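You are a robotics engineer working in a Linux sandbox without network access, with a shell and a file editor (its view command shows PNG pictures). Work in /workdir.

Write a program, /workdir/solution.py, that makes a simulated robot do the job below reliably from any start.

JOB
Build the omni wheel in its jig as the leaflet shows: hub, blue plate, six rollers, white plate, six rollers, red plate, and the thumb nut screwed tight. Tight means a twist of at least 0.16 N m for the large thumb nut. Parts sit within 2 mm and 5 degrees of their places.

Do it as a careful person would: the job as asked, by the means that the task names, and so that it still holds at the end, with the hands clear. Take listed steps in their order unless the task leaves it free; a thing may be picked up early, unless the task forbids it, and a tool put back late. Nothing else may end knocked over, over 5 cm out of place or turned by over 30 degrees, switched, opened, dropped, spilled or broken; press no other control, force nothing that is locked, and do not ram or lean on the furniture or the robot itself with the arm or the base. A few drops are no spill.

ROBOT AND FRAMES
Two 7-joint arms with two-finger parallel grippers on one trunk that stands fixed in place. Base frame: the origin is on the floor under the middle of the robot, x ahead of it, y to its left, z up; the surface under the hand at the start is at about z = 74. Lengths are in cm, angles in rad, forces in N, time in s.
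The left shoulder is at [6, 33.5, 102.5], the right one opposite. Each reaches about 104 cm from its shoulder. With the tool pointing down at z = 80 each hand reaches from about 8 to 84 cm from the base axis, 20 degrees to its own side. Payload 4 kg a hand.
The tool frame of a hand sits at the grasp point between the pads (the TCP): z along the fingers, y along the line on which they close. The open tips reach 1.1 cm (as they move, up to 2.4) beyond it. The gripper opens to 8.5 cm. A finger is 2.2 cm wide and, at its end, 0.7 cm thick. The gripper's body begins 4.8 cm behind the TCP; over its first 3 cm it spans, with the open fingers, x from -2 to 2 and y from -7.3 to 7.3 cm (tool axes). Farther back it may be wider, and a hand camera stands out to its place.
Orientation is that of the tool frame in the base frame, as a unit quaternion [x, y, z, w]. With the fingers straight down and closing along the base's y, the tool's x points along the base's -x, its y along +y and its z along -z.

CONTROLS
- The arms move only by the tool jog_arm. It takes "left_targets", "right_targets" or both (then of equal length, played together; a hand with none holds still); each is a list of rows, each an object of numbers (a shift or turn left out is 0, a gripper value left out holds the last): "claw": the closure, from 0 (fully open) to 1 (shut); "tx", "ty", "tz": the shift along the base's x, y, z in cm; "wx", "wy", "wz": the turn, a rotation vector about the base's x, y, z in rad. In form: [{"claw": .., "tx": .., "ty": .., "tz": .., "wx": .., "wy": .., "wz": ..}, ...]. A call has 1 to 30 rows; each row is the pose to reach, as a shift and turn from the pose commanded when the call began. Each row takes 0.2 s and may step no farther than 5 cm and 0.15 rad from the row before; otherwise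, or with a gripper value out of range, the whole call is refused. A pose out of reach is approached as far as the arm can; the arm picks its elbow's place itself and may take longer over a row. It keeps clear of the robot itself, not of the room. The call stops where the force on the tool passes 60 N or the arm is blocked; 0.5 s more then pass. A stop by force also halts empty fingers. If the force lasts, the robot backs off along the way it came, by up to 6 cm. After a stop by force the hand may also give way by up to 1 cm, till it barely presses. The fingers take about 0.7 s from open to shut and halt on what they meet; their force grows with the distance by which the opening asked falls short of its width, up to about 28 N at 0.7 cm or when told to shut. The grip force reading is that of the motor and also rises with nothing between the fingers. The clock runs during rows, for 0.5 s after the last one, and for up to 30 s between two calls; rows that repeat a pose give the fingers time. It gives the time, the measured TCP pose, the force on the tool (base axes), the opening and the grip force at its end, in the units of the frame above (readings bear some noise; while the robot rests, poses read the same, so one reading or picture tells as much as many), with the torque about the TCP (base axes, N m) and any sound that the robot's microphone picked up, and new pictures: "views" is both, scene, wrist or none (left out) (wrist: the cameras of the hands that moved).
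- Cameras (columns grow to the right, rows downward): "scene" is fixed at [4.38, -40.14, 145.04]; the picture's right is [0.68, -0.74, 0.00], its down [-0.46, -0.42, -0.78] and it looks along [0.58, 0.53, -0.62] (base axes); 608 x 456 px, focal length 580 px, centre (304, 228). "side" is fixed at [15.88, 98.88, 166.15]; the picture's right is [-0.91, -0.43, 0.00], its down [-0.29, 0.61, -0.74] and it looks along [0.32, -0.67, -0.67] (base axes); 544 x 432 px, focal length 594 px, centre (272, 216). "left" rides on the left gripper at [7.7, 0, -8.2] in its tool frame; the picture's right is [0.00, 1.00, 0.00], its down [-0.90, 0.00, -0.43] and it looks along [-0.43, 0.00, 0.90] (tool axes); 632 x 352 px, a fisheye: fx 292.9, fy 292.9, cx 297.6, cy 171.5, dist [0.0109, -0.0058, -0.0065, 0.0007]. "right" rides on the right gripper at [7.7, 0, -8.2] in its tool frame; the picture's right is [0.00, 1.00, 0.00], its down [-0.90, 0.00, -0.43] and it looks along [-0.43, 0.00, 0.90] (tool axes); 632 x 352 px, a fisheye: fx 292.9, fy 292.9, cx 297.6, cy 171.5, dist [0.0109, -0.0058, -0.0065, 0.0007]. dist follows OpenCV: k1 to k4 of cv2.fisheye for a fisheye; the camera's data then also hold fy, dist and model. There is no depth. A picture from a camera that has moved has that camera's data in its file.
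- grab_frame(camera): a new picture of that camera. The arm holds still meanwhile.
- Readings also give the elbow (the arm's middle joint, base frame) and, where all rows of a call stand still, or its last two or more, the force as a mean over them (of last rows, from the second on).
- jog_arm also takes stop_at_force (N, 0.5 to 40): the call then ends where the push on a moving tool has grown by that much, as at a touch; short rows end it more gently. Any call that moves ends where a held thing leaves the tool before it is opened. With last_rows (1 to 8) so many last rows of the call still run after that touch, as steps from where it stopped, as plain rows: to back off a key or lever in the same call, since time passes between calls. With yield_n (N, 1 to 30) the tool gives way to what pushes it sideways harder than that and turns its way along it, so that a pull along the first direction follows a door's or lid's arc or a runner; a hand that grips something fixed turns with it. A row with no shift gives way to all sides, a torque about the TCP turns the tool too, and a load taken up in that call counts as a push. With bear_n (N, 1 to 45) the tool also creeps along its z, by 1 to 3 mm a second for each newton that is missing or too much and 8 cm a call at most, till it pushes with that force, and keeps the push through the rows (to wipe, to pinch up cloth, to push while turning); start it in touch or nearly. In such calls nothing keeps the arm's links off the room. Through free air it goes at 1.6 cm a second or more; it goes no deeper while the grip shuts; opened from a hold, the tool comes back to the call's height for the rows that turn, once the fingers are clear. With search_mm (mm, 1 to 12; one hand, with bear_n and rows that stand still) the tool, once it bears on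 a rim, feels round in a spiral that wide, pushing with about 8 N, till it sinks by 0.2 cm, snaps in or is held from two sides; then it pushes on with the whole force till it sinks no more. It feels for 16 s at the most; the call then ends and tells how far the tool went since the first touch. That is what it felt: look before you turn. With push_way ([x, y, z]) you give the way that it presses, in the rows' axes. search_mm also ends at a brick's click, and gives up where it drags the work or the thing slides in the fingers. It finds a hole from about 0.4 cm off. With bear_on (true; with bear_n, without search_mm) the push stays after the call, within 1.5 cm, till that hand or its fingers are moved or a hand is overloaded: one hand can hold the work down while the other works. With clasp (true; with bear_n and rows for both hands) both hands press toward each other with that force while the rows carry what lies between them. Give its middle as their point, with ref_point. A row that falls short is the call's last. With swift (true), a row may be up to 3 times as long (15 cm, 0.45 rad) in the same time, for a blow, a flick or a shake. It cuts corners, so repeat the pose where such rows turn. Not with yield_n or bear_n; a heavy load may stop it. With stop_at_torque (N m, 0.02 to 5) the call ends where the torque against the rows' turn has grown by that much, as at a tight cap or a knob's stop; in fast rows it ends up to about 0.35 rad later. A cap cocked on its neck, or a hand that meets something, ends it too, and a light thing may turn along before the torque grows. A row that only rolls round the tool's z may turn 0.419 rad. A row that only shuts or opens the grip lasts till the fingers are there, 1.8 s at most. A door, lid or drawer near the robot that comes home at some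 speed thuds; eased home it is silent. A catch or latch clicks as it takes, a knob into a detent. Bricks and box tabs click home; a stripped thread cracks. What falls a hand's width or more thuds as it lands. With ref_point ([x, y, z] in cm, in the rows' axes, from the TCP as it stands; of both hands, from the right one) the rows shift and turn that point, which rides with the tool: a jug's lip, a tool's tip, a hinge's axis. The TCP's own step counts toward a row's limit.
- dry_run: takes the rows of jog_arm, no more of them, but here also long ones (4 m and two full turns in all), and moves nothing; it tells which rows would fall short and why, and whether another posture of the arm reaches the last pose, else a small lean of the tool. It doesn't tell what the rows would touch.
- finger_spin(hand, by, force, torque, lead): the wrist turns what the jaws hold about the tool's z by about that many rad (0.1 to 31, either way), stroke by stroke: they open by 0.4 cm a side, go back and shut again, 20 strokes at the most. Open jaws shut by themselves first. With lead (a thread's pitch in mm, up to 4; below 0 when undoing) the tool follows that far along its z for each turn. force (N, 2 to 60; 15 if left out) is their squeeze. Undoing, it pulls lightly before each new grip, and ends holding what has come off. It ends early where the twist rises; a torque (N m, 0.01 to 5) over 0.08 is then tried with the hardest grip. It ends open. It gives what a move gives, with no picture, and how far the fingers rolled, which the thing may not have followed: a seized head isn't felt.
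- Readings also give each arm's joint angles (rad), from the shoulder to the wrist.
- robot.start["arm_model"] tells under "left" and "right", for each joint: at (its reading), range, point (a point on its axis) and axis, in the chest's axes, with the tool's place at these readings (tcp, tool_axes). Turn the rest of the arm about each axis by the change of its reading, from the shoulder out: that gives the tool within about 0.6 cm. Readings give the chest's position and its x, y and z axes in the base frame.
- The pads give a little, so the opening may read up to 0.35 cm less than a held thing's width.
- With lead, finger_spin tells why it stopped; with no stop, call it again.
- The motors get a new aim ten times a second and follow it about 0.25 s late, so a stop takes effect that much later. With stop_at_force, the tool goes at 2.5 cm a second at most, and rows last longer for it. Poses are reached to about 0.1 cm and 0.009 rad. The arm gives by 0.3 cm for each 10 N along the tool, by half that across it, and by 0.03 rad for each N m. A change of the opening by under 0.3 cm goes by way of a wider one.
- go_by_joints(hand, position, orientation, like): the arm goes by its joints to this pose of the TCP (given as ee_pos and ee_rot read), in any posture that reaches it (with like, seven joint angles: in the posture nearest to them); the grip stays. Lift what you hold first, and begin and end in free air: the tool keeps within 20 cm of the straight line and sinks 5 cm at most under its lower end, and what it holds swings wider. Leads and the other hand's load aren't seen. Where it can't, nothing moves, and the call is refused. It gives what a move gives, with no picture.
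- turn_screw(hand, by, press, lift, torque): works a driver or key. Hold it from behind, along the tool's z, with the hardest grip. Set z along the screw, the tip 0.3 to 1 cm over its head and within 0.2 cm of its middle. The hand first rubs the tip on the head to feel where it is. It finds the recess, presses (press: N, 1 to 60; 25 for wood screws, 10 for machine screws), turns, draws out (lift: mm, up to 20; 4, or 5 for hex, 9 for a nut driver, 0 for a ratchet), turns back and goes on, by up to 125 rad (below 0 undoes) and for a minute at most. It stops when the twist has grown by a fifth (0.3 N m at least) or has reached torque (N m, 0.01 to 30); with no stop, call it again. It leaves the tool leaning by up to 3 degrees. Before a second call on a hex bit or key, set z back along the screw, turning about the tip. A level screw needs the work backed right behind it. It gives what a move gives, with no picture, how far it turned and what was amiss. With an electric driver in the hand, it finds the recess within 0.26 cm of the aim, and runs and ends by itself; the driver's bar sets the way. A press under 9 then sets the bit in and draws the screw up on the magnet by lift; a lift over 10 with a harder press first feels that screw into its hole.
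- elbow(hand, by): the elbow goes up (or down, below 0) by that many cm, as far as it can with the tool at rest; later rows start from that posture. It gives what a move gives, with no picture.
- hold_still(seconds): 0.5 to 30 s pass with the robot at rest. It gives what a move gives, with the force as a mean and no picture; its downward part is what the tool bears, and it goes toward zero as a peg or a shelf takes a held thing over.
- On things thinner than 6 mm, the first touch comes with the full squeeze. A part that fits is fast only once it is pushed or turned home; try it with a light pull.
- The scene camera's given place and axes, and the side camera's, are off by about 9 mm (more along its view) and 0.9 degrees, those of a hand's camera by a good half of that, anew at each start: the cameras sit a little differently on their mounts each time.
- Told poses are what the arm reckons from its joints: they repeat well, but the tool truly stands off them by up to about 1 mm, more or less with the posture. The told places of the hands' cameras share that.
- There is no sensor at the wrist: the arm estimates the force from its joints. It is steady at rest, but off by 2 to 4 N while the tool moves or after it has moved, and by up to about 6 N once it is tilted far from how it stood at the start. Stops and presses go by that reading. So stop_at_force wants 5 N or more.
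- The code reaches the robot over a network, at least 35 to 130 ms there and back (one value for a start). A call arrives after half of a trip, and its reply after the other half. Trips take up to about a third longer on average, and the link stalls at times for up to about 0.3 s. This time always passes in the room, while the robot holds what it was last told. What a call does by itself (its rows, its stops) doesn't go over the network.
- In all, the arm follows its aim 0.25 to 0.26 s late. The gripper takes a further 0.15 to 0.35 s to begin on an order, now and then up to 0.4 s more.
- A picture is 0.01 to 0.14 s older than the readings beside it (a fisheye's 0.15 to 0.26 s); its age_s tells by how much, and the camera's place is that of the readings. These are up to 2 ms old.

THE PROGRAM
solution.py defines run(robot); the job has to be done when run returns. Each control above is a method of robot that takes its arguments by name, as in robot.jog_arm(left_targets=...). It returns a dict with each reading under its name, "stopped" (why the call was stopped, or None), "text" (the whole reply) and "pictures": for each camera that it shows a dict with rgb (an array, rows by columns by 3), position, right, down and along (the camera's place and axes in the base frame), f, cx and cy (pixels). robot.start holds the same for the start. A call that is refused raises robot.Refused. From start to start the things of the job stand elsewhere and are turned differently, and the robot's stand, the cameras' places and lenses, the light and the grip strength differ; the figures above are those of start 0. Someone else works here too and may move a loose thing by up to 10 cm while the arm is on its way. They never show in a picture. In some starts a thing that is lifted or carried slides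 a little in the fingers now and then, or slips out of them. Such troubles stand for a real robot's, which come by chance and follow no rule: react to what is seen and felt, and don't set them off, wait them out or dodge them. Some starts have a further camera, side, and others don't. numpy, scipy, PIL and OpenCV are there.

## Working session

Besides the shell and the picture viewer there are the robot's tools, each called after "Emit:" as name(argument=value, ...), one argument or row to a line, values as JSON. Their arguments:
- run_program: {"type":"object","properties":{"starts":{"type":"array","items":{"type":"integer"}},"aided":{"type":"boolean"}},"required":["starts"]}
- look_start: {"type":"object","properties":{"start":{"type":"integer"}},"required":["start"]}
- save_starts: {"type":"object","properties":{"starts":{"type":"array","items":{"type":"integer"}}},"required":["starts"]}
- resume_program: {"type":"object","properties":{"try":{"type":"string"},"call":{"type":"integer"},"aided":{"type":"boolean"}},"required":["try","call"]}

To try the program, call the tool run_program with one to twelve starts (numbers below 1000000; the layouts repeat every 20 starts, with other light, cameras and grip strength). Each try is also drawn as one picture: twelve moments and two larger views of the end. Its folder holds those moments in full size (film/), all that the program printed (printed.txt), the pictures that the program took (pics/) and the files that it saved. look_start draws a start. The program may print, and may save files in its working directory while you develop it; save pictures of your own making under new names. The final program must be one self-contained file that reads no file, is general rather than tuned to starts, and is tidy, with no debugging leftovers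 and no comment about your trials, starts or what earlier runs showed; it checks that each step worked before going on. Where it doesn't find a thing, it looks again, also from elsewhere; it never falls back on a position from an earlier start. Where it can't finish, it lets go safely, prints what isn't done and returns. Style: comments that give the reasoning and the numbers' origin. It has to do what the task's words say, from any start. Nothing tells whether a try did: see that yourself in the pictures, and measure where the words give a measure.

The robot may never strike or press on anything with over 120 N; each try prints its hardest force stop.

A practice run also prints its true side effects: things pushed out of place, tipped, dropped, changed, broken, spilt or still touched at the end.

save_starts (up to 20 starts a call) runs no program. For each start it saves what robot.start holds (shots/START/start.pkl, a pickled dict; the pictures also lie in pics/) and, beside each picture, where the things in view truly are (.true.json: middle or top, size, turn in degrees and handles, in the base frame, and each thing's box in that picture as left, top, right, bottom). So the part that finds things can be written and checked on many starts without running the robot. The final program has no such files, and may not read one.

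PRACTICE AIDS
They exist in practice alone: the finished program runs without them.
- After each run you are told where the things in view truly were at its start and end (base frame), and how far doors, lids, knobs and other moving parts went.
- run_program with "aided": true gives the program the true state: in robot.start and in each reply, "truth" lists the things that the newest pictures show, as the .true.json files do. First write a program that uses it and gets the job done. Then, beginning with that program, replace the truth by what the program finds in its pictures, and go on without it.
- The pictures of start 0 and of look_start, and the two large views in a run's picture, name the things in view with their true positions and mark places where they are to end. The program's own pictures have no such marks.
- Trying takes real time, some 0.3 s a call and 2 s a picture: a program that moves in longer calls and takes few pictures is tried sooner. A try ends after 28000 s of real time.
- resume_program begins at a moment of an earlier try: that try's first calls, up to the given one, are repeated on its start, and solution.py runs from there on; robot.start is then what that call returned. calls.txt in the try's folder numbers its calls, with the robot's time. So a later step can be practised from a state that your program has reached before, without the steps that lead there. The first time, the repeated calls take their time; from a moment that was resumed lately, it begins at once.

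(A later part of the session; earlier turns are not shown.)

```bash
cd /workdir && wc -l src/*.py && cat src/00_head.py src/10_geom.py src/20_shapes.py
```

```text
   16 src/00_head.py
   77 src/10_geom.py
  333 src/20_shapes.py
  181 src/30_vision.py
  193 src/40_find.py
  144 src/50_hand.py
   93 src/55_handling.py
  192 src/60_bench.py
  411 src/70_job.py
 1640 total
"""Build the omni wheel in its jig."""
from bisect import bisect_left
from collections import Counter
from dataclasses import dataclass
from functools import cache, cached_property
from itertools import cycle, islice, product
from operator import itemgetter

import cv2
import numpy as np
from numpy.linalg import inv, norm
from scipy.spatial.transform import Rotation

TABLE = 74.0
first, second = itemgetter(0), itemgetter(1)

# ------------------------------------------------------------------ poses

UP = np.array([0.0, 0.0, 1.0])
SIXTH = np.pi / 3


def pose(place=(0, 0, 0), turn=(0, 0, 0)):
    """A 4 x 4 pose from a place and a rotation vector."""
    T = np.eye(4)
    T[:3, :3] = cv2.Rodrigues(np.array(turn, float))[0]
    T[:3, 3] = place
    return T


def level(x, y, z, yaw=0.0):
    return pose((x, y, z), (0, 0, yaw))


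def spin(yaw):
    return level(0, 0, 0, yaw)


def pitch(angle):
    return pose(turn=(0, angle, 0))


def roll(angle):
    return pose(turn=(angle, 0, 0))


def rise(z):
    return level(0, 0, z)


def apply(T, points):
    return np.asarray(points, float) @ T[:3, :3].T + T[:3, 3]


def heading(vector):
    return np.arctan2(vector[1], vector[0])


def yaw_of(T):
    return heading(T[:3, 0])


def tilt_of(T):
    return np.arccos(np.clip(T[2, 2], -1, 1))


def levelled(T):
    return level(*T[:3, 3], yaw_of(T))


def turn_of(T):
    return Rotation.from_matrix(T[:3, :3]).as_rotvec()


def wrap(angle, period=2 * np.pi):
    return (angle + period / 2) % period - period / 2


def unit(v):
    return v / (norm(v, axis=-1, keepdims=True) + 1e-12)


def apart(A, B):
    """Distance of two poses in the table's plane."""
    return norm(A[:2, 3] - B[:2, 3])


def swing(a, b):
    """The shortest turn that takes direction a into b, as a rotation vector."""
    axis = np.cross(a, b)
    return unit(axis) * np.arctan2(norm(axis), np.dot(a, b))


# ----------------------------------------------------------------- shapes
# A shape gives its edges as seen from an eye (rows of point and tangent) and
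# tells which points lie in it. All sizes were measured in calibrated close-up
# pictures of the parts.

BACKWARD = (1, 1, 1, -1, -1, -1)


def line(a, b, count, trim=0.12):
    """Samples along an edge, short of its corners, where the blur bends it."""
    a, b = np.array(a, float), np.array(b, float)
    along = unit(b - a)
    points = np.linspace(a + trim * along, b - trim * along, count)
    return np.c_[points, np.tile(along, (count, 1))]


def arc(radius, z, count, first=0.0, span=2 * np.pi):
    a = first + span * (np.arange(count) + 0.5) / count
    return np.c_[radius * np.cos(a), radius * np.sin(a), 0 * a + z, -np.sin(a), np.cos(a), 0 * a]


def moved(T, edges):
    return np.c_[apply(T, edges[:, :3]), edges[:, 3:] @ T[:3, :3].T]


def sixfold(edges, first=0.0):
    return np.vstack([moved(spin(first + k * SIXTH), edges) for k in range(6)])


def outline(corners, z, spacing):
    return np.vstack([line((*a, z), (*b, z), max(2, int(norm(np.subtract(a, b)) / spacing)))
                      for a, b in zip(corners, corners[1:])])


def rectangle(a, b, z, spacing=0.5):
    return outline([(a, -b), (a, b), (-a, b), (-a, -b), (a, -b)], z, spacing)


def hexagon(flat, z, first=0.0):
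    side = flat * np.tan(SIXTH / 2)
    return sixfold(line((flat, -side, z), (flat, side, z), 6), first)


def faces_eye(edges, eye):
    """For a level outline run anticlockwise: does the wall under it face the eye?"""
    return np.sum((eye - edges[:, :3]) * np.cross(edges[:, 3:], UP), axis=1) > 0


def near_side(edges, eye):
    return edges[faces_eye(edges, eye)]


def far_side(edges, eye):
    return edges[~faces_eye(edges, eye)]


def crisp(edges, eye, depth):
    """Leave out edges whose wall shows as a sliver of 0.4 to 4 px (at 293 px to
    the radian): its upper and lower edge blur into one that lies between them."""
    sight = eye - edges[:, :3]
    across = unit(np.cross(sight, edges[:, 3:]))
    wall = 293 * depth * abs(across[:, 2]) / norm(sight, axis=1)
    return edges[~faces_eye(edges, eye) | (wall < 0.4) | (wall > 4)]


def sector(P, first=0.0):
    """Coordinates of points along and across the nearest of six directions."""
    a = wrap(np.arctan2(P[..., 1], P[..., 0]) - first, SIXTH)
    r = np.hypot(P[..., 0], P[..., 1])
    return r * np.cos(a), r * abs(np.sin(a))


def between(values, low, high, margin):
    return (values > low - margin) & (values < high + margin)


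def in_disc(P, radius, low, high, margin):
    return (np.hypot(P[..., 0], P[..., 1]) < radius + margin) & between(P[..., 2], low, high, margin)


def in_box(P, a, b, low, high, margin):
    return (abs(P[..., 0]) < a + margin) & (abs(P[..., 1]) < b + margin) & between(P[..., 2], low, high, margin)


def lattice(xs, ys, zs):
    return np.stack(np.meshgrid(xs, ys, zs), axis=-1).reshape(-1, 3)


@cache
def body(shape):
    """Points strewn evenly throughout a shape."""
    points = np.random.default_rng(0).uniform(-shape.size, shape.size, (100000, 3))
    return points[shape.holds(points, 0.05)][:400]


def middle_of(shape, place):
    return apply(place, body(shape).mean(axis=0))


def lowest(shape, place):
    return apply(place, body(shape))[:, 2].min()


class Fingers:
    """Both fingers at one opening, in the tool's frame."""
    HALF, THICK, LONG = 1.096, 0.66, 3.75
    size = 12.0

    def __init__(self, width):
        self.face = width / 2 + 0.012
        self.tip = self.reach(width)

    @staticmethod
    def reach(width):
        """How far the tips stand beyond the TCP: they swing on links of 5.715 cm."""
        return 2.38 - 5.715 + np.sqrt(5.715 ** 2 - (width / 2 - 0.572) ** 2)

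    def silhouette(self, grow=0.0):
        """The part of the pads' outline that stands dark against the room."""
        x, z, edges = self.HALF + grow, self.tip + grow, []
        for y in (self.face, -self.face):
            out = np.sign(y)
            edges += [line((-x, y, z), (x, y, z), 8, 0.4),
                      line((-x, y, z), (-x, y, z - self.LONG), 14, 0.5),
                      line((x - 0.073, y, z - 0.229), (x - 0.073, y + out * self.THICK, z - 0.229), 5)]
        return np.vstack(edges)

    def edges(self, eye):
        x, z, edges = self.HALF, self.tip, [self.silhouette()]
        for side in (1, -1):
            inner, outer = side * (self.face + 0.146), side * (self.face + self.THICK)
            edges += [line((x, y, z), (x, y, z - self.LONG), 14, 0.4) for y in (inner, outer)]
            edges.append(line((x, inner, z - self.LONG), (x, outer, z - self.LONG), 4))
        return np.vstack(edges)

    def holds(self, P, margin):
        x, out, back = abs(P[..., 0]), abs(P[..., 1]) - self.face, self.tip - P[..., 2]
        pad = (x < self.HALF + margin) & between(out, 0, self.THICK, margin) & between(back, 0.2, self.LONG, margin)
        rib = (x < 0.8 + margin) & between(out, 0.5, 1.5, margin) & between(back, 0.7, 5, margin)
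        links = (x < 2 + margin) & between(out, 0.1, 4, margin) & between(back, 4.2, 11, margin)
        return pad | rib | links

    def envelope(self):
        """Points on what may bump: pads, ribs, links, palm, camera, the box opposite it, wrist."""
        sides = np.array([[1], [-1]])
        return np.vstack([
            lattice((-self.HALF, 0, self.HALF), sides * (self.face + np.array([0, self.THICK])),
                    self.tip - np.array([0, 0.7, 1.5, 2.5, 3.7])),
            lattice((-0.7, 0.7), sides * (self.face + 1.4), self.tip - np.array([2.5, 4])),
            lattice((-1.5, 1.5), sides * (self.face + np.array([1, 3])), self.tip - np.array([5.2, 7])),
            lattice((-2, 0, 2), (-3, -1, 1, 3), -4.8),
            lattice((6.5, 8.4, 10.3), (-2, 0, 2), (-7.7, -10, -12)),
            lattice((-3.5, -6), (-2, 0, 2), (-8, -12)),
            lattice(8.5, (-4.5, 0, 4.5), (-14, -17)),
            *(arc(4.5, z, 8)[:, :3] for z in (-9, -14, -20, -26, -32))])


class Plate:
    """A plate: the origin is the middle of its top, x points at a roller's pocket.

    Each pocket narrows inward to a notch for a finger. hole is the angle from a
    pocket to a flat of the hexagonal hole. The white plate has a second star
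    under the first, turned by half a pocket."""
    RIM, NOTCH, NOTCH_HALF, STEP, POCKET_HALF, HOLE = 6.05, 2.755, 1.15, 3.975, 1.68, 0.965
    AXLE, SLOT_HALF, SLOT_END = 5.16, 0.24, 2.28
    size = 7.0

    def __init__(self, thick, star, hole, slots):
        self.thick, self.star, self.hole = thick, star, hole
        w, inner, outer = self.POCKET_HALF, self.AXLE - self.SLOT_HALF, self.AXLE + self.SLOT_HALF
        side = [(self.NOTCH, self.NOTCH_HALF), (self.STEP, self.NOTCH_HALF), (self.STEP, w)]
        if slots:
            side += [(inner, w), (inner, self.SLOT_END), (outer, self.SLOT_END), (outer, w)]
        else:
            side.append((np.sqrt(self.RIM ** 2 - w ** 2), w))
        pocket = outline([(x, -y) for x, y in side[::-1]] + side, 0, 0.22)
        gap = np.arcsin(w / self.RIM) + 0.03
        self.top = np.vstack([sixfold(np.vstack([pocket, arc(self.RIM, 0, 10, gap, SIXTH - 2 * gap)])),
                              hexagon(self.HOLE, 0, hole) * BACKWARD])

    def edges(self, eye):
        return crisp(self.top, eye, 0.9)

    def holds(self, P, margin):
        along, across = sector(P, np.where(P[..., 2] < -self.star, SIXTH / 2, 0) if self.star < self.thick else 0)
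        cut = (((along > self.NOTCH + margin) & (across < self.NOTCH_HALF - margin))
               | ((along > self.STEP + margin) & (across < self.POCKET_HALF - margin))
               | (sector(P, self.hole)[0] < self.HOLE - margin))
        return in_disc(P, self.RIM, -self.thick, 0, margin) & ~cut


class Hub:
    """The hub: the origin is the middle of its foot, x is normal to a flat."""
    FLAT, FLANGE, STUB, SEAT, SHOULDER, STUD, TOP = 0.91, 1.8, 1.0, 1.4, 5.6, 0.45, 6.4
    LYING = np.radians(100)   # its tilt when it rests on flange and shoulder
    size = 7.0

    def edges(self, eye):
        corner = (self.FLAT, self.FLAT * np.tan(SIXTH / 2))
        edges = [arc(self.FLANGE, self.SEAT, 56), hexagon(self.FLAT, self.SHOULDER), arc(self.STUD, self.TOP, 14),
                 sixfold(line((*corner, self.SEAT), (*corner, self.SHOULDER), 12, 0.25))]
        if unit(eye)[2] < 0.7:
            edges += [arc(self.FLANGE, self.STUB, 40), hexagon(self.FLAT, 0),
                      sixfold(line((*corner, 0), (*corner, self.STUB), 3))]
        return np.vstack(edges)

    def holds(self, P, margin):
        shaft = (sector(P)[0] < self.FLAT + margin) & between(P[..., 2], 0, self.SHOULDER, margin)
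        return shaft | in_disc(P, self.FLANGE, self.STUB, self.SEAT, margin) | in_disc(P, self.STUD, 0, self.TOP, margin)


class Nut:
    """The thumb nut, a knurled disc on a collar: the origin is the middle of its top."""
    RIM, BORE, DISC, COLLAR, HIGH = 1.565, 0.5, 0.9, 0.9, 1.3
    size = 2.5

    def edges(self, eye):
        if eye[2] < -self.DISC:
            return np.vstack([arc(self.RIM, -self.DISC, 48), arc(self.COLLAR, -self.HIGH, 28),
                              arc(self.BORE, -self.HIGH, 20), near_side(arc(self.RIM, 0, 32), eye)])
        return np.vstack([arc(self.RIM, 0, 48), arc(self.BORE, 0, 20), near_side(arc(self.RIM, -self.DISC, 32), eye)])

    def holds(self, P, margin):
        return in_disc(P, self.RIM, -self.DISC, 0, margin) | in_disc(P, self.COLLAR, -self.HIGH, 0, margin)


class Roller:
    """A roller, a barrel on a pin: the origin is its middle, x its axis."""
    BELLY, END, HALF, PIN, PIN_END = 1.085, 0.865, 1.61, 0.2, 2.2
    size = 2.6

    def radius(self, x):
        return self.BELLY - (self.BELLY - self.END) * (x / self.HALF) ** 2

    @staticmethod
    def contour(x, r, slope, eye):
        """Where the lines of sight graze a body turned about x."""
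        graze = (r + slope * (eye[0] - x)) / np.hypot(eye[1], eye[2])
        edges = []
        for side in (1, -1):
            a = np.arctan2(eye[2], eye[1]) + side * np.arccos(np.clip(graze, -1, 1))
            along = unit(np.c_[0 * x + 1, slope * np.cos(a), slope * np.sin(a)])
            edges.append(np.c_[x, r * np.cos(a), r * np.sin(a), along])
        return edges

    def edges(self, eye):
        x = np.linspace(-1, 1, 14) * (self.HALF - 0.12)
        edges = self.contour(x, self.radius(x), -2 * (self.BELLY - self.END) * x / self.HALF ** 2, eye)
        for end in (1, -1):
            rim = arc(self.END, end * self.HALF, 28)[:, [2, 0, 1, 5, 3, 4]]
            # Of an end's rim only the half against the background has contrast.
            toward = unit(rim[:, 1:3]) @ unit(eye[1:])
            edges.append(rim[toward < -0.2] if end * eye[0] > self.HALF else rim[toward > 0.3])
        return np.vstack(edges)

    def holds(self, P, margin):
        x, r = abs(P[..., 0]), np.hypot(P[..., 1], P[..., 2])
        return (((x < self.HALF + margin) & (r < self.radius(x) + margin))
                | ((x < self.PIN_END + margin) & (r < self.PIN + margin)))


class Jig:
    """The jig: the origin is the floor of its socket, level with the base plate's
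    top; x runs along the plate and is normal to a flat of the socket."""
    LONG, WIDE, BASE, BOSS, HIGH, RECESS, SOCKET = 7.5, 4.5, 0.4, 3.59, 1.4, 1.97, 0.965
    size = 9.0

    def edges(self, eye):
        return np.vstack([crisp(rectangle(self.LONG, self.WIDE, 0, 0.4), eye, self.BASE),
                          near_side(arc(self.BOSS, self.HIGH, 60), eye),
                          far_side(arc(self.RECESS, self.HIGH, 40), eye), hexagon(self.SOCKET, Hub.STUB)])

    def holds(self, P, margin):
        hollow = in_disc(P, self.RECESS, Hub.STUB, 9, -margin) | (sector(P)[0] < self.SOCKET - margin)
        return (in_box(P, self.LONG, self.WIDE, -self.BASE, 0, margin)
                | (in_disc(P, self.BOSS, 0, self.HIGH, margin) & ~hollow))


class Tray:
    """The board under the plates: the origin is the middle of its top."""
    LONG, WIDE, THICK = 12.95, 12.45, 1.0
    size = 19.0

    def edges(self, eye):
        return rectangle(self.LONG, self.WIDE, 0)

    def holds(self, P, margin):
        return in_box(P, self.LONG, self.WIDE, -self.THICK, 0, margin)


class Rack:
    """The rollers' rack: the origin is amid the rollers, x runs along their axes."""
    HALF, HIGH, FLOOR, RAIL_TOP, RAIL_END, RAIL = 9.5, 2.25, -1.35, 0.2, 8.5, (1.7, 2.4)
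    ROWS, PITCH = (-6.0, 0.0, 6.0), 4.6
    size = 14.0

    def __init__(self):
        self.slots = [level(x, k * self.PITCH, 0) for x in self.ROWS for k in (-1.5, -0.5, 0.5, 1.5)]
        inner, outer = self.RAIL
        rail = np.vstack([line((outer, -2, self.RAIL_TOP), (outer, 2, self.RAIL_TOP), 6),
                          line((inner, 2, self.RAIL_TOP), (inner, -2, self.RAIL_TOP), 6)])
        self.rails = np.vstack([moved(level(x, k * self.PITCH, 0, turn), rail)
                                for x in self.ROWS for k in (-1, 0, 1) for turn in (0, np.pi)])

    def edges(self, eye):
        return np.vstack([crisp(rectangle(self.HALF, self.HALF, self.FLOOR), eye, 0.9), crisp(self.rails, eye, 1.5)])

    def holds(self, P, margin):
        rail = between(abs(wrap(P[..., 0], self.ROWS[2])), *self.RAIL, margin)
        return (in_box(P, self.HALF, self.HALF, -self.HIGH, self.FLOOR, margin)
                | (rail & in_box(P, self.HALF - 1, self.RAIL_END, self.FLOOR, self.RAIL_TOP, margin)))


class Leaflet:
    """The leaflet and its prop: the origin is the middle of its foot, x points behind it."""
    HALF, HIGH, DEEP, SLOPE = 21.0, 26.0, 19.0, np.tan(np.radians(30))
    size = 38.0

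    def edges(self, eye):
        return np.vstack([line((0, self.HALF, 0), (0, -self.HALF, 0), 60)]
                         + [line((0, y, 0), (12 * self.SLOPE, y, 12), 20) for y in (self.HALF, -self.HALF)])

    def holds(self, P, margin):
        front = P[..., 2] * self.SLOPE
        return between(P[..., 0], front, self.DEEP, margin) & in_box(P, self.DEEP, self.HALF, 0, self.HIGH, margin)


HUB, NUT, ROLLER, JIG, TRAY, RACK, LEAFLET = Hub(), Nut(), Roller(), Jig(), Tray(), Rack(), Leaflet()
BLUE = Plate(thick=1.0, star=1.0, hole=0.0, slots=True)
WHITE = Plate(thick=2.4, star=1.5, hole=SIXTH / 2, slots=True)
RED = Plate(thick=0.9, star=0.9, hole=SIXTH / 2, slots=False)
```

```bash
cd /workdir && cat src/30_vision.py
```

```text
# --------------------------------------------------------------- pictures

# The hand camera's told pose in the tool's frame.
TOLD_MOUNT = pose((7.68, 0, -8.24), (0, 0, np.pi / 2)) @ pose(turn=(-0.4446, 0, 0))
SLANTS = 12


def sample(image, pixels, how=cv2.INTER_LINEAR):
    pixels = pixels.astype(np.float32)
    return cv2.remap(image, pixels[..., 0], pixels[..., 1], how, borderMode=cv2.BORDER_REPLICATE)


class View:
    """A picture of a hand's camera, with the tool's pose at that moment."""

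    def __init__(self, picture, mount, width):
        told = pose(picture["position"])
        axes = np.array([picture["right"], picture["down"], picture["along"]]).T
        told[:3, :3] = Rotation.from_matrix(axes).as_matrix()
        self.tool = told @ inv(TOLD_MOUNT)
        self.mount = mount
        self.fingers = Fingers(width)
        self.rgb = cv2.GaussianBlur(np.asarray(picture["rgb"], np.float32), (0, 0), 0.6)
        self.focal, self.dist = picture["f"], picture["dist"]
        # The told centre counts from the picture's corner, OpenCV from a pixel's middle.
        self.centre = np.array([picture["cx"], picture["cy"]]) - 0.5

    @property
    def camera(self):
        return self.tool @ self.mount

    @cached_property
    def finger_mask(self):
        points = np.mgrid[-2:2.1:0.25, -9:9:0.25, -9:3:0.25].reshape(3, -1).T
        pixels = self.pixels(apply(inv(self.mount), points[self.fingers.holds(points, 0.1)]))
        mask = np.zeros(self.rgb.shape[:2], np.uint8)
        mask[tuple(pixels[self.shows(pixels, 0)].astype(int).T[::-1])] = 255
        return cv2.dilate(mask, np.ones((13, 13)))

    @cached_property
    def edge_distances(self):
        """For each of some slants, how far each pixel is from an edge that runs so."""
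        dx, dy = (cv2.Sobel(self.rgb, -1, *order) for order in ((1, 0), (0, 1)))
        edges = (cv2.Canny(dx.astype(np.int16), dy.astype(np.int16), 25, 45, L2gradient=True) > 0) & (self.finger_mask == 0)
        slant = np.arctan2(-2 * np.sum(dx * dy, axis=2), np.sum(dy * dy - dx * dx, axis=2)) / 2
        return np.array([cv2.distanceTransform(np.uint8(~(edges & (abs(wrap(slant - a, np.pi)) < 0.3))), cv2.DIST_L2, 3)
                         for a in np.arange(SLANTS) * np.pi / SLANTS])

    def pixels(self, points):
        """Fisheye projection of points given in the camera's frame."""
        r = np.hypot(points[..., 0], points[..., 1]) + 1e-9
        angle = np.arctan2(r, points[..., 2])
        bent = angle * np.polyval([*self.dist[::-1], 1], np.minimum(angle, 1.3) ** 2)
        return self.focal * points[..., :2] * (bent / r)[..., None] + self.centre

    def project(self, points):
        return self.pixels(apply(inv(self.camera), points))

    def shows(self, pixels, border=4):
        """Are the pixels in the picture and in the lens's circle of 1.08 rad?"""
        rows, columns = self.rgb.shape[:2]
        return (between(pixels[..., 0], 0, columns - 1, -border) & between(pixels[..., 1], 0, rows - 1, -border)
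                & (norm(pixels - self.centre, axis=-1) < 1.08 * self.focal - border))

    def find_edges(self, edges, reach):
        """For model edges (camera frame), the strongest near step of colour
        across each: whether there is one, its pixel and the edge's normal."""
        pixels = self.pixels(edges[:, :3])
        along = unit(self.pixels(edges[:, :3] + 0.01 * edges[:, 3:]) - pixels)
        normal = np.c_[along[:, 1], -along[:, 0]]
        offsets = np.arange(-reach - 1, reach + 1.01, 0.5)
        scan = pixels[:, None] + offsets[:, None] * normal[:, None]
        before, middle, after = (sample(self.rgb, scan + k * along[:, None], cv2.INTER_CUBIC) for k in (-1, 0, 1))
        profile = (before + middle + after) / 3
        step = norm(profile[:, 2:] - profile[:, :-2], axis=2)
        askew = norm(after - before, axis=2)[:, 2:-2] / 2
        low, peak, high = step[:, :-2], step[:, 1:-1], step[:, 2:]
        # The grain makes steps of up to 3 levels; an edge over 30 degrees askew is another one.
        strength = np.where((peak > low) & (peak >= high) & (peak > 3.5) & (askew < 0.6 * peak), peak, 0)
        best = np.argmax(strength * np.exp(-0.5 * (offsets[2:-2] / reach) ** 2), axis=1)
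        at = np.arange(len(best)), best
        offset = offsets[2:-2][best] + 0.25 * (low[at] - high[at]) / np.minimum(low[at] - 2 * peak[at] + high[at], -1e-6)
        return strength[at] > 0, pixels + offset[:, None] * normal, normal


SIGHT_STEPS = np.r_[np.arange(0.08, 2, 0.12), np.arange(2, 9, 0.3)]


def hidden(points, eye, shape, margin):
    """Which points does the shape hide from the eye? All in the shape's frame."""
    sight = unit(eye - points)
    nearest = -np.sum(points * sight, axis=1)
    close = norm(points + np.maximum(nearest, 0)[:, None] * sight, axis=1) < shape.size
    result = np.zeros(len(points), bool)
    if margin < 0:
        steps = SIGHT_STEPS[None]
    else:
        steps = np.maximum(nearest[close, None] + np.arange(-shape.size, shape.size, 0.3), 0.25)
    result[close] = shape.holds(points[close, None] + steps[..., None] * sight[close, None], margin).any(axis=1)
    return result


class Sighting:
    """One shape in one view. where(x) is its pose in the camera's frame for the
    unknowns x of a fit; others are (shape, pose in the room) that may hide it."""

    def __init__(self, view, shape, where, others=()):
        self.view, self.shape, self.where = view, shape, where
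        self.others = [] if shape is view.fingers else [(view.fingers, view.tool), *others]

    def choose_edges(self, x):
        T = self.where(x)
        eye = inv(T)[:3, 3]
        edges = self.shape.edges(eye)
        edges = edges[self.view.shows(self.view.pixels(apply(T, edges[:, :3])))]
        if self.others:
            edges = edges[~hidden(edges[:, :3], eye, self.shape, -0.03)]
        self.in_view = len(edges)
        for shape, place in self.others:
            to_other = inv(place) @ self.view.camera
            edges = edges[~hidden(apply(to_other @ T, edges[:, :3]), to_other[:3, 3], shape, 0.08)]
        self.edges = edges

    def match(self, x, reach):
        self.points, self.pixels, self.normals = np.zeros((0, 3)), np.zeros((0, 2)), np.zeros((0, 2))
        if len(self.edges):
            found, pixels, normals = self.view.find_edges(moved(self.where(x), self.edges), reach)
            self.points, self.pixels, self.normals = self.edges[found, :3], pixels[found], normals[found]

    def misfit(self, x):
        return np.sum((self.view.pixels(apply(self.where(x), self.points)) - self.pixels) * self.normals, axis=1)


def fit(sightings, spread, reaches):
    """Find the unknowns, expected within spread of zero, that lay the model edges
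    on those of the pictures. The search narrows through reaches (px). Also gives
    the share of edge samples that are met within 0.8 px."""
    spread = np.asarray(spread, float)
    x = np.zeros(len(spread))

    def misfit(x):
        return np.concatenate([s.misfit(x) for s in sightings])

    for round_, reach in enumerate(reaches):
        for s in sightings:
            if round_ in (0, len(reaches) - 2):
                s.choose_edges(x)
            s.match(x, reach)
        now = misfit(x)
        slopes = np.array([(misfit(x + 1e-4 * e) - now) / 1e-4 for e in np.eye(len(x))]).T
        change = 0 * x
        for _ in range(4):
            # Cauchy weights; an edge is good to about 0.7 px, as neighbours err alike.
            weight = 2 / (1 + ((now + slopes @ change) / (reach / 3)) ** 2)
            change = -np.linalg.solve(slopes.T * weight @ slopes + np.diag(spread ** -2),
                                      slopes.T @ (weight * now) + x / spread ** 2)
        x = x + change
    # A few samples of a thing that is mostly hidden prove nothing.
    due = sum(max(len(s.edges), 0.4 * s.in_view) for s in sightings)
    return x, np.sum(abs(misfit(x)) < 0.8) / max(20, due)


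def calibrate(views):
    """The camera's true pose on the tool, from the fingers at several openings."""
    lights = [np.log(np.clip(cv2.GaussianBlur(view.rgb.max(axis=2), (0, 0), 1.5), 30, 120)) for view in views]
    results = []
    # Try shifts of up to three times the stated error, which is largest along the view.
    for depth in np.arange(-2.4, 2.41, 0.3):
        shifts = np.mgrid[-1.6:1.61:0.1, -1.6:1.61:0.1, 0:1].reshape(3, -1).T + (0, 0, depth)
        contrast = 0
        for view, light in zip(views, lights):
            for grow in (0.15, -0.15):
                points = apply(inv(TOLD_MOUNT), view.fingers.silhouette(grow)[::2, :3])
                contrast += np.sign(grow) * sample(light, view.pixels(points - shifts[:, None])).mean(axis=1)
        rough = TOLD_MOUNT @ pose(shifts[np.argmax(contrast)])
        sightings = [Sighting(view, view.fingers, lambda x: inv(rough @ pose(x[:3], x[3:]))) for view in views]
        x, share = fit(sightings, [0.5] * 3 + [0.006] * 3, (5, 4, 3, 2, 1.5, 1.5))
        results.append((rough @ pose(x[:3], x[3:]), share))
    return max(results, key=lambda result: result[1])
```

```bash
cd /workdir && cat src/40_find.py
```

```text
# ---------------------------------------------------------- finding things

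# Expected errors of a guess along and about a thing's own axes. 0.004 rad is
# what the calibration leaves of the camera's turn.
STANDING = (0.5, 0.5, 0.1, 0.004, 0.004, 0.2)
LOOSE = (0.5, 0.5, 0.6, 0.08, 0.08, 0.2)
WIDE, NARROW = (8, 6, 4, 3, 2, 1.5), (4, 3, 2, 1.5)


def best_views(views, point):
    """The three nearest of the views that show a point."""
    showing = [view for view in views if view.shows(view.project(point), 15)]
    return sorted(showing or views, key=lambda view: norm(view.camera[:3, 3] - point))[:3]


def locate(shape, guess, views, spread, others, reaches):
    """Refine a pose by the edges in some views; gives it and the share of edges met."""
    def sighting(k, view):
        to_camera = inv(view.camera) @ guess
        slack = slice(3 * k + 3, 3 * k + 6)
        return Sighting(view, shape, lambda x: to_camera @ pose(x[:3] + (x[slack] if k else 0), x[3:6]), others)

    # Told poses disagree by about half a millimetre, so later views may shift against the first.
    x, share = fit([sighting(k, view) for k, view in enumerate(views)],
                   [*spread] + [0.05] * 3 * (len(views) - 1), reaches)
    return guess @ pose(x[:3], x[3:6]), share


def tint(first, second, low, high):
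    """A measure from 0 to 1 of how far one colour channel exceeds another."""
    def measure(rgb):
        excess = (rgb[..., first] - rgb[..., second]) / (rgb.sum(axis=-1) + 20)
        return np.clip((excess - low) / (high - low), 0, 1)
    return measure


def paleness(rgb):
    """Paper, steel and the white plate are far richer in blue than wood and grey plastic."""
    return np.log(np.clip(rgb[..., 2], 60, 230))


def darkness(rgb):
    return -np.log(np.clip(rgb.max(axis=-1), 50, 130))


# As shares of the channels' sum, wood has 0.2 to 0.3 more red than blue, 0.1 to
# 0.15 more red than green and as much more green than blue.
BLUENESS, REDNESS = tint(2, 0, 0.12, 0.22), tint(0, 1, 0.2, 0.3)
GREYNESS, BRASSINESS = tint(2, 0, -0.16, -0.04), tint(1, 2, 0.13, 0.27)


class Pattern:
    """How a resting thing looks from above: level outlines, run anticlockwise,
    with more of some colour at gap inside them than outside. rests are the
    poses that look like this, spread is how well a match tells them."""

    def __init__(self, rests, colour, outlines, gap, period, spread):
        self.rests, self.colour, self.spread = rests, colour, spread
        edges = np.vstack(outlines)
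        out = gap * np.cross(edges[:, 3:], UP)
        self.probes = np.vstack([edges[:, :3] - out, edges[:, :3] + out])
        self.weights = np.repeat([1, -1], len(edges)) / len(edges)
        # From one yaw to the next the farthest probe moves by one gap.
        self.yaws = np.arange(0, period, gap / norm(edges[:, :2], axis=1).max()) if period else [0.0]


def flat_pattern(z, colour, edges, gap, period, spread=STANDING):
    rest = rise(TABLE + z)
    return [Pattern([rest], colour, [moved(rest, edges)], gap, period, spread)]


PATTERNS = {
    JIG: flat_pattern(JIG.BASE, GREYNESS, rectangle(JIG.LONG, JIG.WIDE, 0), 0.6, np.pi),
    TRAY: flat_pattern(TRAY.THICK, GREYNESS, rectangle(TRAY.LONG, TRAY.WIDE, 0), 0.8, np.pi),
    # The rack is square; only its rails tell which way it is turned.
    RACK: [Pattern([level(0, 0, TABLE + RACK.HIGH, yaw) for yaw in (0, np.pi / 2)], GREYNESS,
                   [rectangle(RACK.HALF, RACK.HALF, TABLE + RACK.HIGH + RACK.FLOOR)], 0.6, np.pi / 2, STANDING)],
    LEAFLET: flat_pattern(0, paleness, outline([(4, 21), (0, 21), (0, -21), (4, -21)], 0, 0.5), 1.0, 2 * np.pi),
    # The tray's stands hold the plates 2 cm over the table.
    BLUE: flat_pattern(2 + BLUE.thick, BLUENESS, RED.top, 0.3, SIXTH, LOOSE),
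    WHITE: flat_pattern(2 + WHITE.thick, paleness, RED.top, 0.3, SIXTH, LOOSE),
    RED: flat_pattern(2 + RED.thick, REDNESS, RED.top, 0.3, SIXTH, LOOSE),
    # The nut lies flat or leans on an edge. Upside down is tried first, since that adds only the collar's edge.
    NUT: [Pattern([rise(TABLE + 0.7) @ pitch(np.pi), rise(TABLE + 2)]
                  + [level(0, 0, TABLE + 1.6, k * SIXTH) @ pitch(0.6) @ rise(0.4) for k in range(6)],
                  BRASSINESS, [arc(NUT.RIM, TABLE + 1.6, 36), arc(NUT.BORE, TABLE + 1.6, 8) * BACKWARD],
                  0.4, 0, (0.5, 0.5, 0.6, 0.15, 0.15, 0.001))],
    # The hub stands or lies.
    HUB: [Pattern([level(0, 0, TABLE + 0.2, k * SIXTH / 3) for k in range(3)], paleness,
                  [arc(HUB.FLANGE, TABLE + 1.6, 36), arc(HUB.FLAT, TABLE + 5.8, 18)],
                  0.4, 0, (0.5, 0.5, 0.4, 0.02, 0.02, 0.3)),
          Pattern([spin(end) @ level(-2.8, 0, TABLE + 2.2) @ pitch(HUB.LYING) @ spin(turn)
                   for end in (0, np.pi) for turn in (0, SIXTH / 2)], paleness,
                  [rectangle(2.8, HUB.FLAT, TABLE + 2, 0.3)], 0.5, np.pi, (0.5, 0.5, 0.5, 0.15, 0.08, 0.3))],
    ROLLER: flat_pattern(1.6, darkness, rectangle(ROLLER.HALF, 1.0, 0, 0.3), 0.45, np.pi,
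                         (0.5, 0.5, 0.8, 0.001, 0.1, 0.3)),
}
CELL = 0.2


def mosaic(views, colour, xs, ys, z):
    """A map of a colour at one height; each spot is taken mainly from the nearest view."""
    grid = np.stack(np.meshgrid(xs, ys, [z], indexing="ij"), axis=-1)[:, :, 0]
    total, weights = 0, 1e-12
    for view in views:
        pixels = view.project(grid)
        seen = view.shows(pixels) & (sample(view.finger_mask, pixels) == 0)
        weight = seen * (30 / norm(grid - view.camera[:3, 3], axis=-1)) ** 10
        total, weights = total + weight * sample(colour(view.rgb), pixels), weights + weight
    return (total / weights).astype(np.float32), (weights > 1e-9).astype(np.float32)


def scan(pattern, views, area, lift=0.0):
    """The level poses in an area (x from, x to, y from, y to) that match a pattern, the best first."""
    half = int(norm(pattern.probes[:, :2], axis=1).max() / CELL) + 2
    xs, ys = (np.arange(low - half * CELL, high + half * CELL, CELL) for low, high in (area[:2], area[2:]))
    layers = []
    for z in np.unique(pattern.probes[:, 2]):
        plan, seen = mosaic(views, pattern.colour, xs, ys, z + lift)
        # Unseen spots get the colour of their surroundings, so that they make no edges.
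        around = cv2.blur(plan * seen, (41, 41)) + 1e-4 * plan.sum() / (seen.sum() + 1)
        layers.append((z, np.where(seen > 0, plan, around / (cv2.blur(seen, (41, 41)) + 1e-4))))
    best, best_yaw = np.full((len(xs), len(ys)), -np.inf, np.float32), np.zeros((len(xs), len(ys)))
    for yaw in pattern.yaws:
        cells = np.round(apply(spin(yaw), pattern.probes)[:, :2] / CELL).astype(int) + half
        score = 0
        for z, plan in layers:
            kernel, here = np.zeros((2 * half + 1,) * 2, np.float32), pattern.probes[:, 2] == z
            np.add.at(kernel, tuple(cells[here].T), pattern.weights[here])
            score = score + cv2.filter2D(plan, -1, kernel)
        score = cv2.GaussianBlur(score, (0, 0), 1.0)
        best_yaw[score > best] = yaw
        best = np.maximum(best, score)
    peaks = np.argwhere(((best == cv2.dilate(best, np.ones((11, 11)))) & (best > 0.06))[half:-half, half:-half]) + half
    peaks = sorted(map(tuple, peaks), key=lambda cell: -best[cell])
    return [(best[i, j], level(xs[i], ys[j], lift, best_yaw[i, j])) for i, j in peaks]


@cache
def aspects(shape):
    """Directions all round a part, and 48 of the edge samples that show from each."""
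    directions, samples = unit(np.random.default_rng(0).normal(size=(300, 3))), []
    for eye in 25 * directions:
        edges = shape.edges(eye)
        edges = edges[~hidden(edges[:, :3], eye, shape, -0.03)]
        samples.append(edges[np.linspace(0, len(edges) - 1, 48).astype(int)])
    return directions, np.array(samples)


def likeness(shape, poses, view, blur):
    """For many poses at once, how near the shape's edges lie to like edges of a view; blur is in px."""
    poses = inv(view.camera) @ poses
    to_camera, places = poses[:, :3, :3].transpose(0, 2, 1), poses[:, None, :3, 3]
    directions, samples = aspects(shape)
    edges = samples[np.argmin(np.sum(to_camera * places, axis=2) @ directions.T, axis=1)]
    pixels, ahead = (view.pixels((edges[..., :3] + k * edges[..., 3:]) @ to_camera + places) for k in (0, 0.01))
    slants = np.round(heading((ahead - pixels).T).T / np.pi * SLANTS).astype(int) % SLANTS
    shown = view.shows(pixels)
    columns, rows = np.moveaxis(np.round(pixels).astype(int), -1, 0) * shown
    return np.mean(shown * np.exp(-view.edge_distances[slants, rows, columns] / blur), axis=1)


def tumble(shape, guess, views, taken):
    """Poses near a guess, turned in any way, that suit the views' edges, the best first.
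    The best of many random poses climb by ever smaller random steps. They are kept out
    of other things, which taken(points) tells."""
    chance = np.random.default_rng(0)
    middle, inner = body(shape).mean(axis=0), body(shape)[:30]
    steps = np.arange(-shape.size - 2, shape.size + 2, 0.3)
    corner = apply(guess, middle) + steps[0]
    solid = taken(apply(guess, middle) + lattice(steps, steps, steps)).reshape([len(steps)] * 3)

    def scores(poses, blur):
        points = inner @ poses[:, :3, :3].transpose(0, 2, 1) + poses[:, None, :3, 3]
        x, y, z = np.clip(np.round((points - corner) / 0.3), 0, len(steps) - 1).astype(int).T
        return np.mean([likeness(shape, poses, view, blur) for view in views], axis=0) - solid[y, x, z].mean(axis=0)

    def shaken(poses, count, turn, shift):
        change = np.tile(np.eye(4), (len(poses) * count, 1, 1))
        change[:, :3, :3] = Rotation.from_rotvec(chance.normal(0, turn, (len(change), 3))).as_matrix()
        change[:, :3, 3] = chance.normal(middle, shift, (len(change), 3))
        change[::count] = pose(middle)
        return np.repeat(poses, count, axis=0) @ change @ pose(-middle)

    # A plate is too flat to come to rest steeply.
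    poses = shaken([guess], 12000, 0.17 if isinstance(shape, Plate) else 2, 1.0)
    best = np.argsort(-scores(poses, 4))[:80]
    for size in np.geomspace(0.35, 0.03, 18):
        poses = shaken(poses[best], 12, size / norm(inner - middle, axis=1).mean(), size)
        score = scores(poses, 1 + 8 * size)
        best = np.argmax(score.reshape(-1, 12), axis=1) + np.arange(0, len(score), 12)
    return poses[best[np.argsort(-score[best])]]
```

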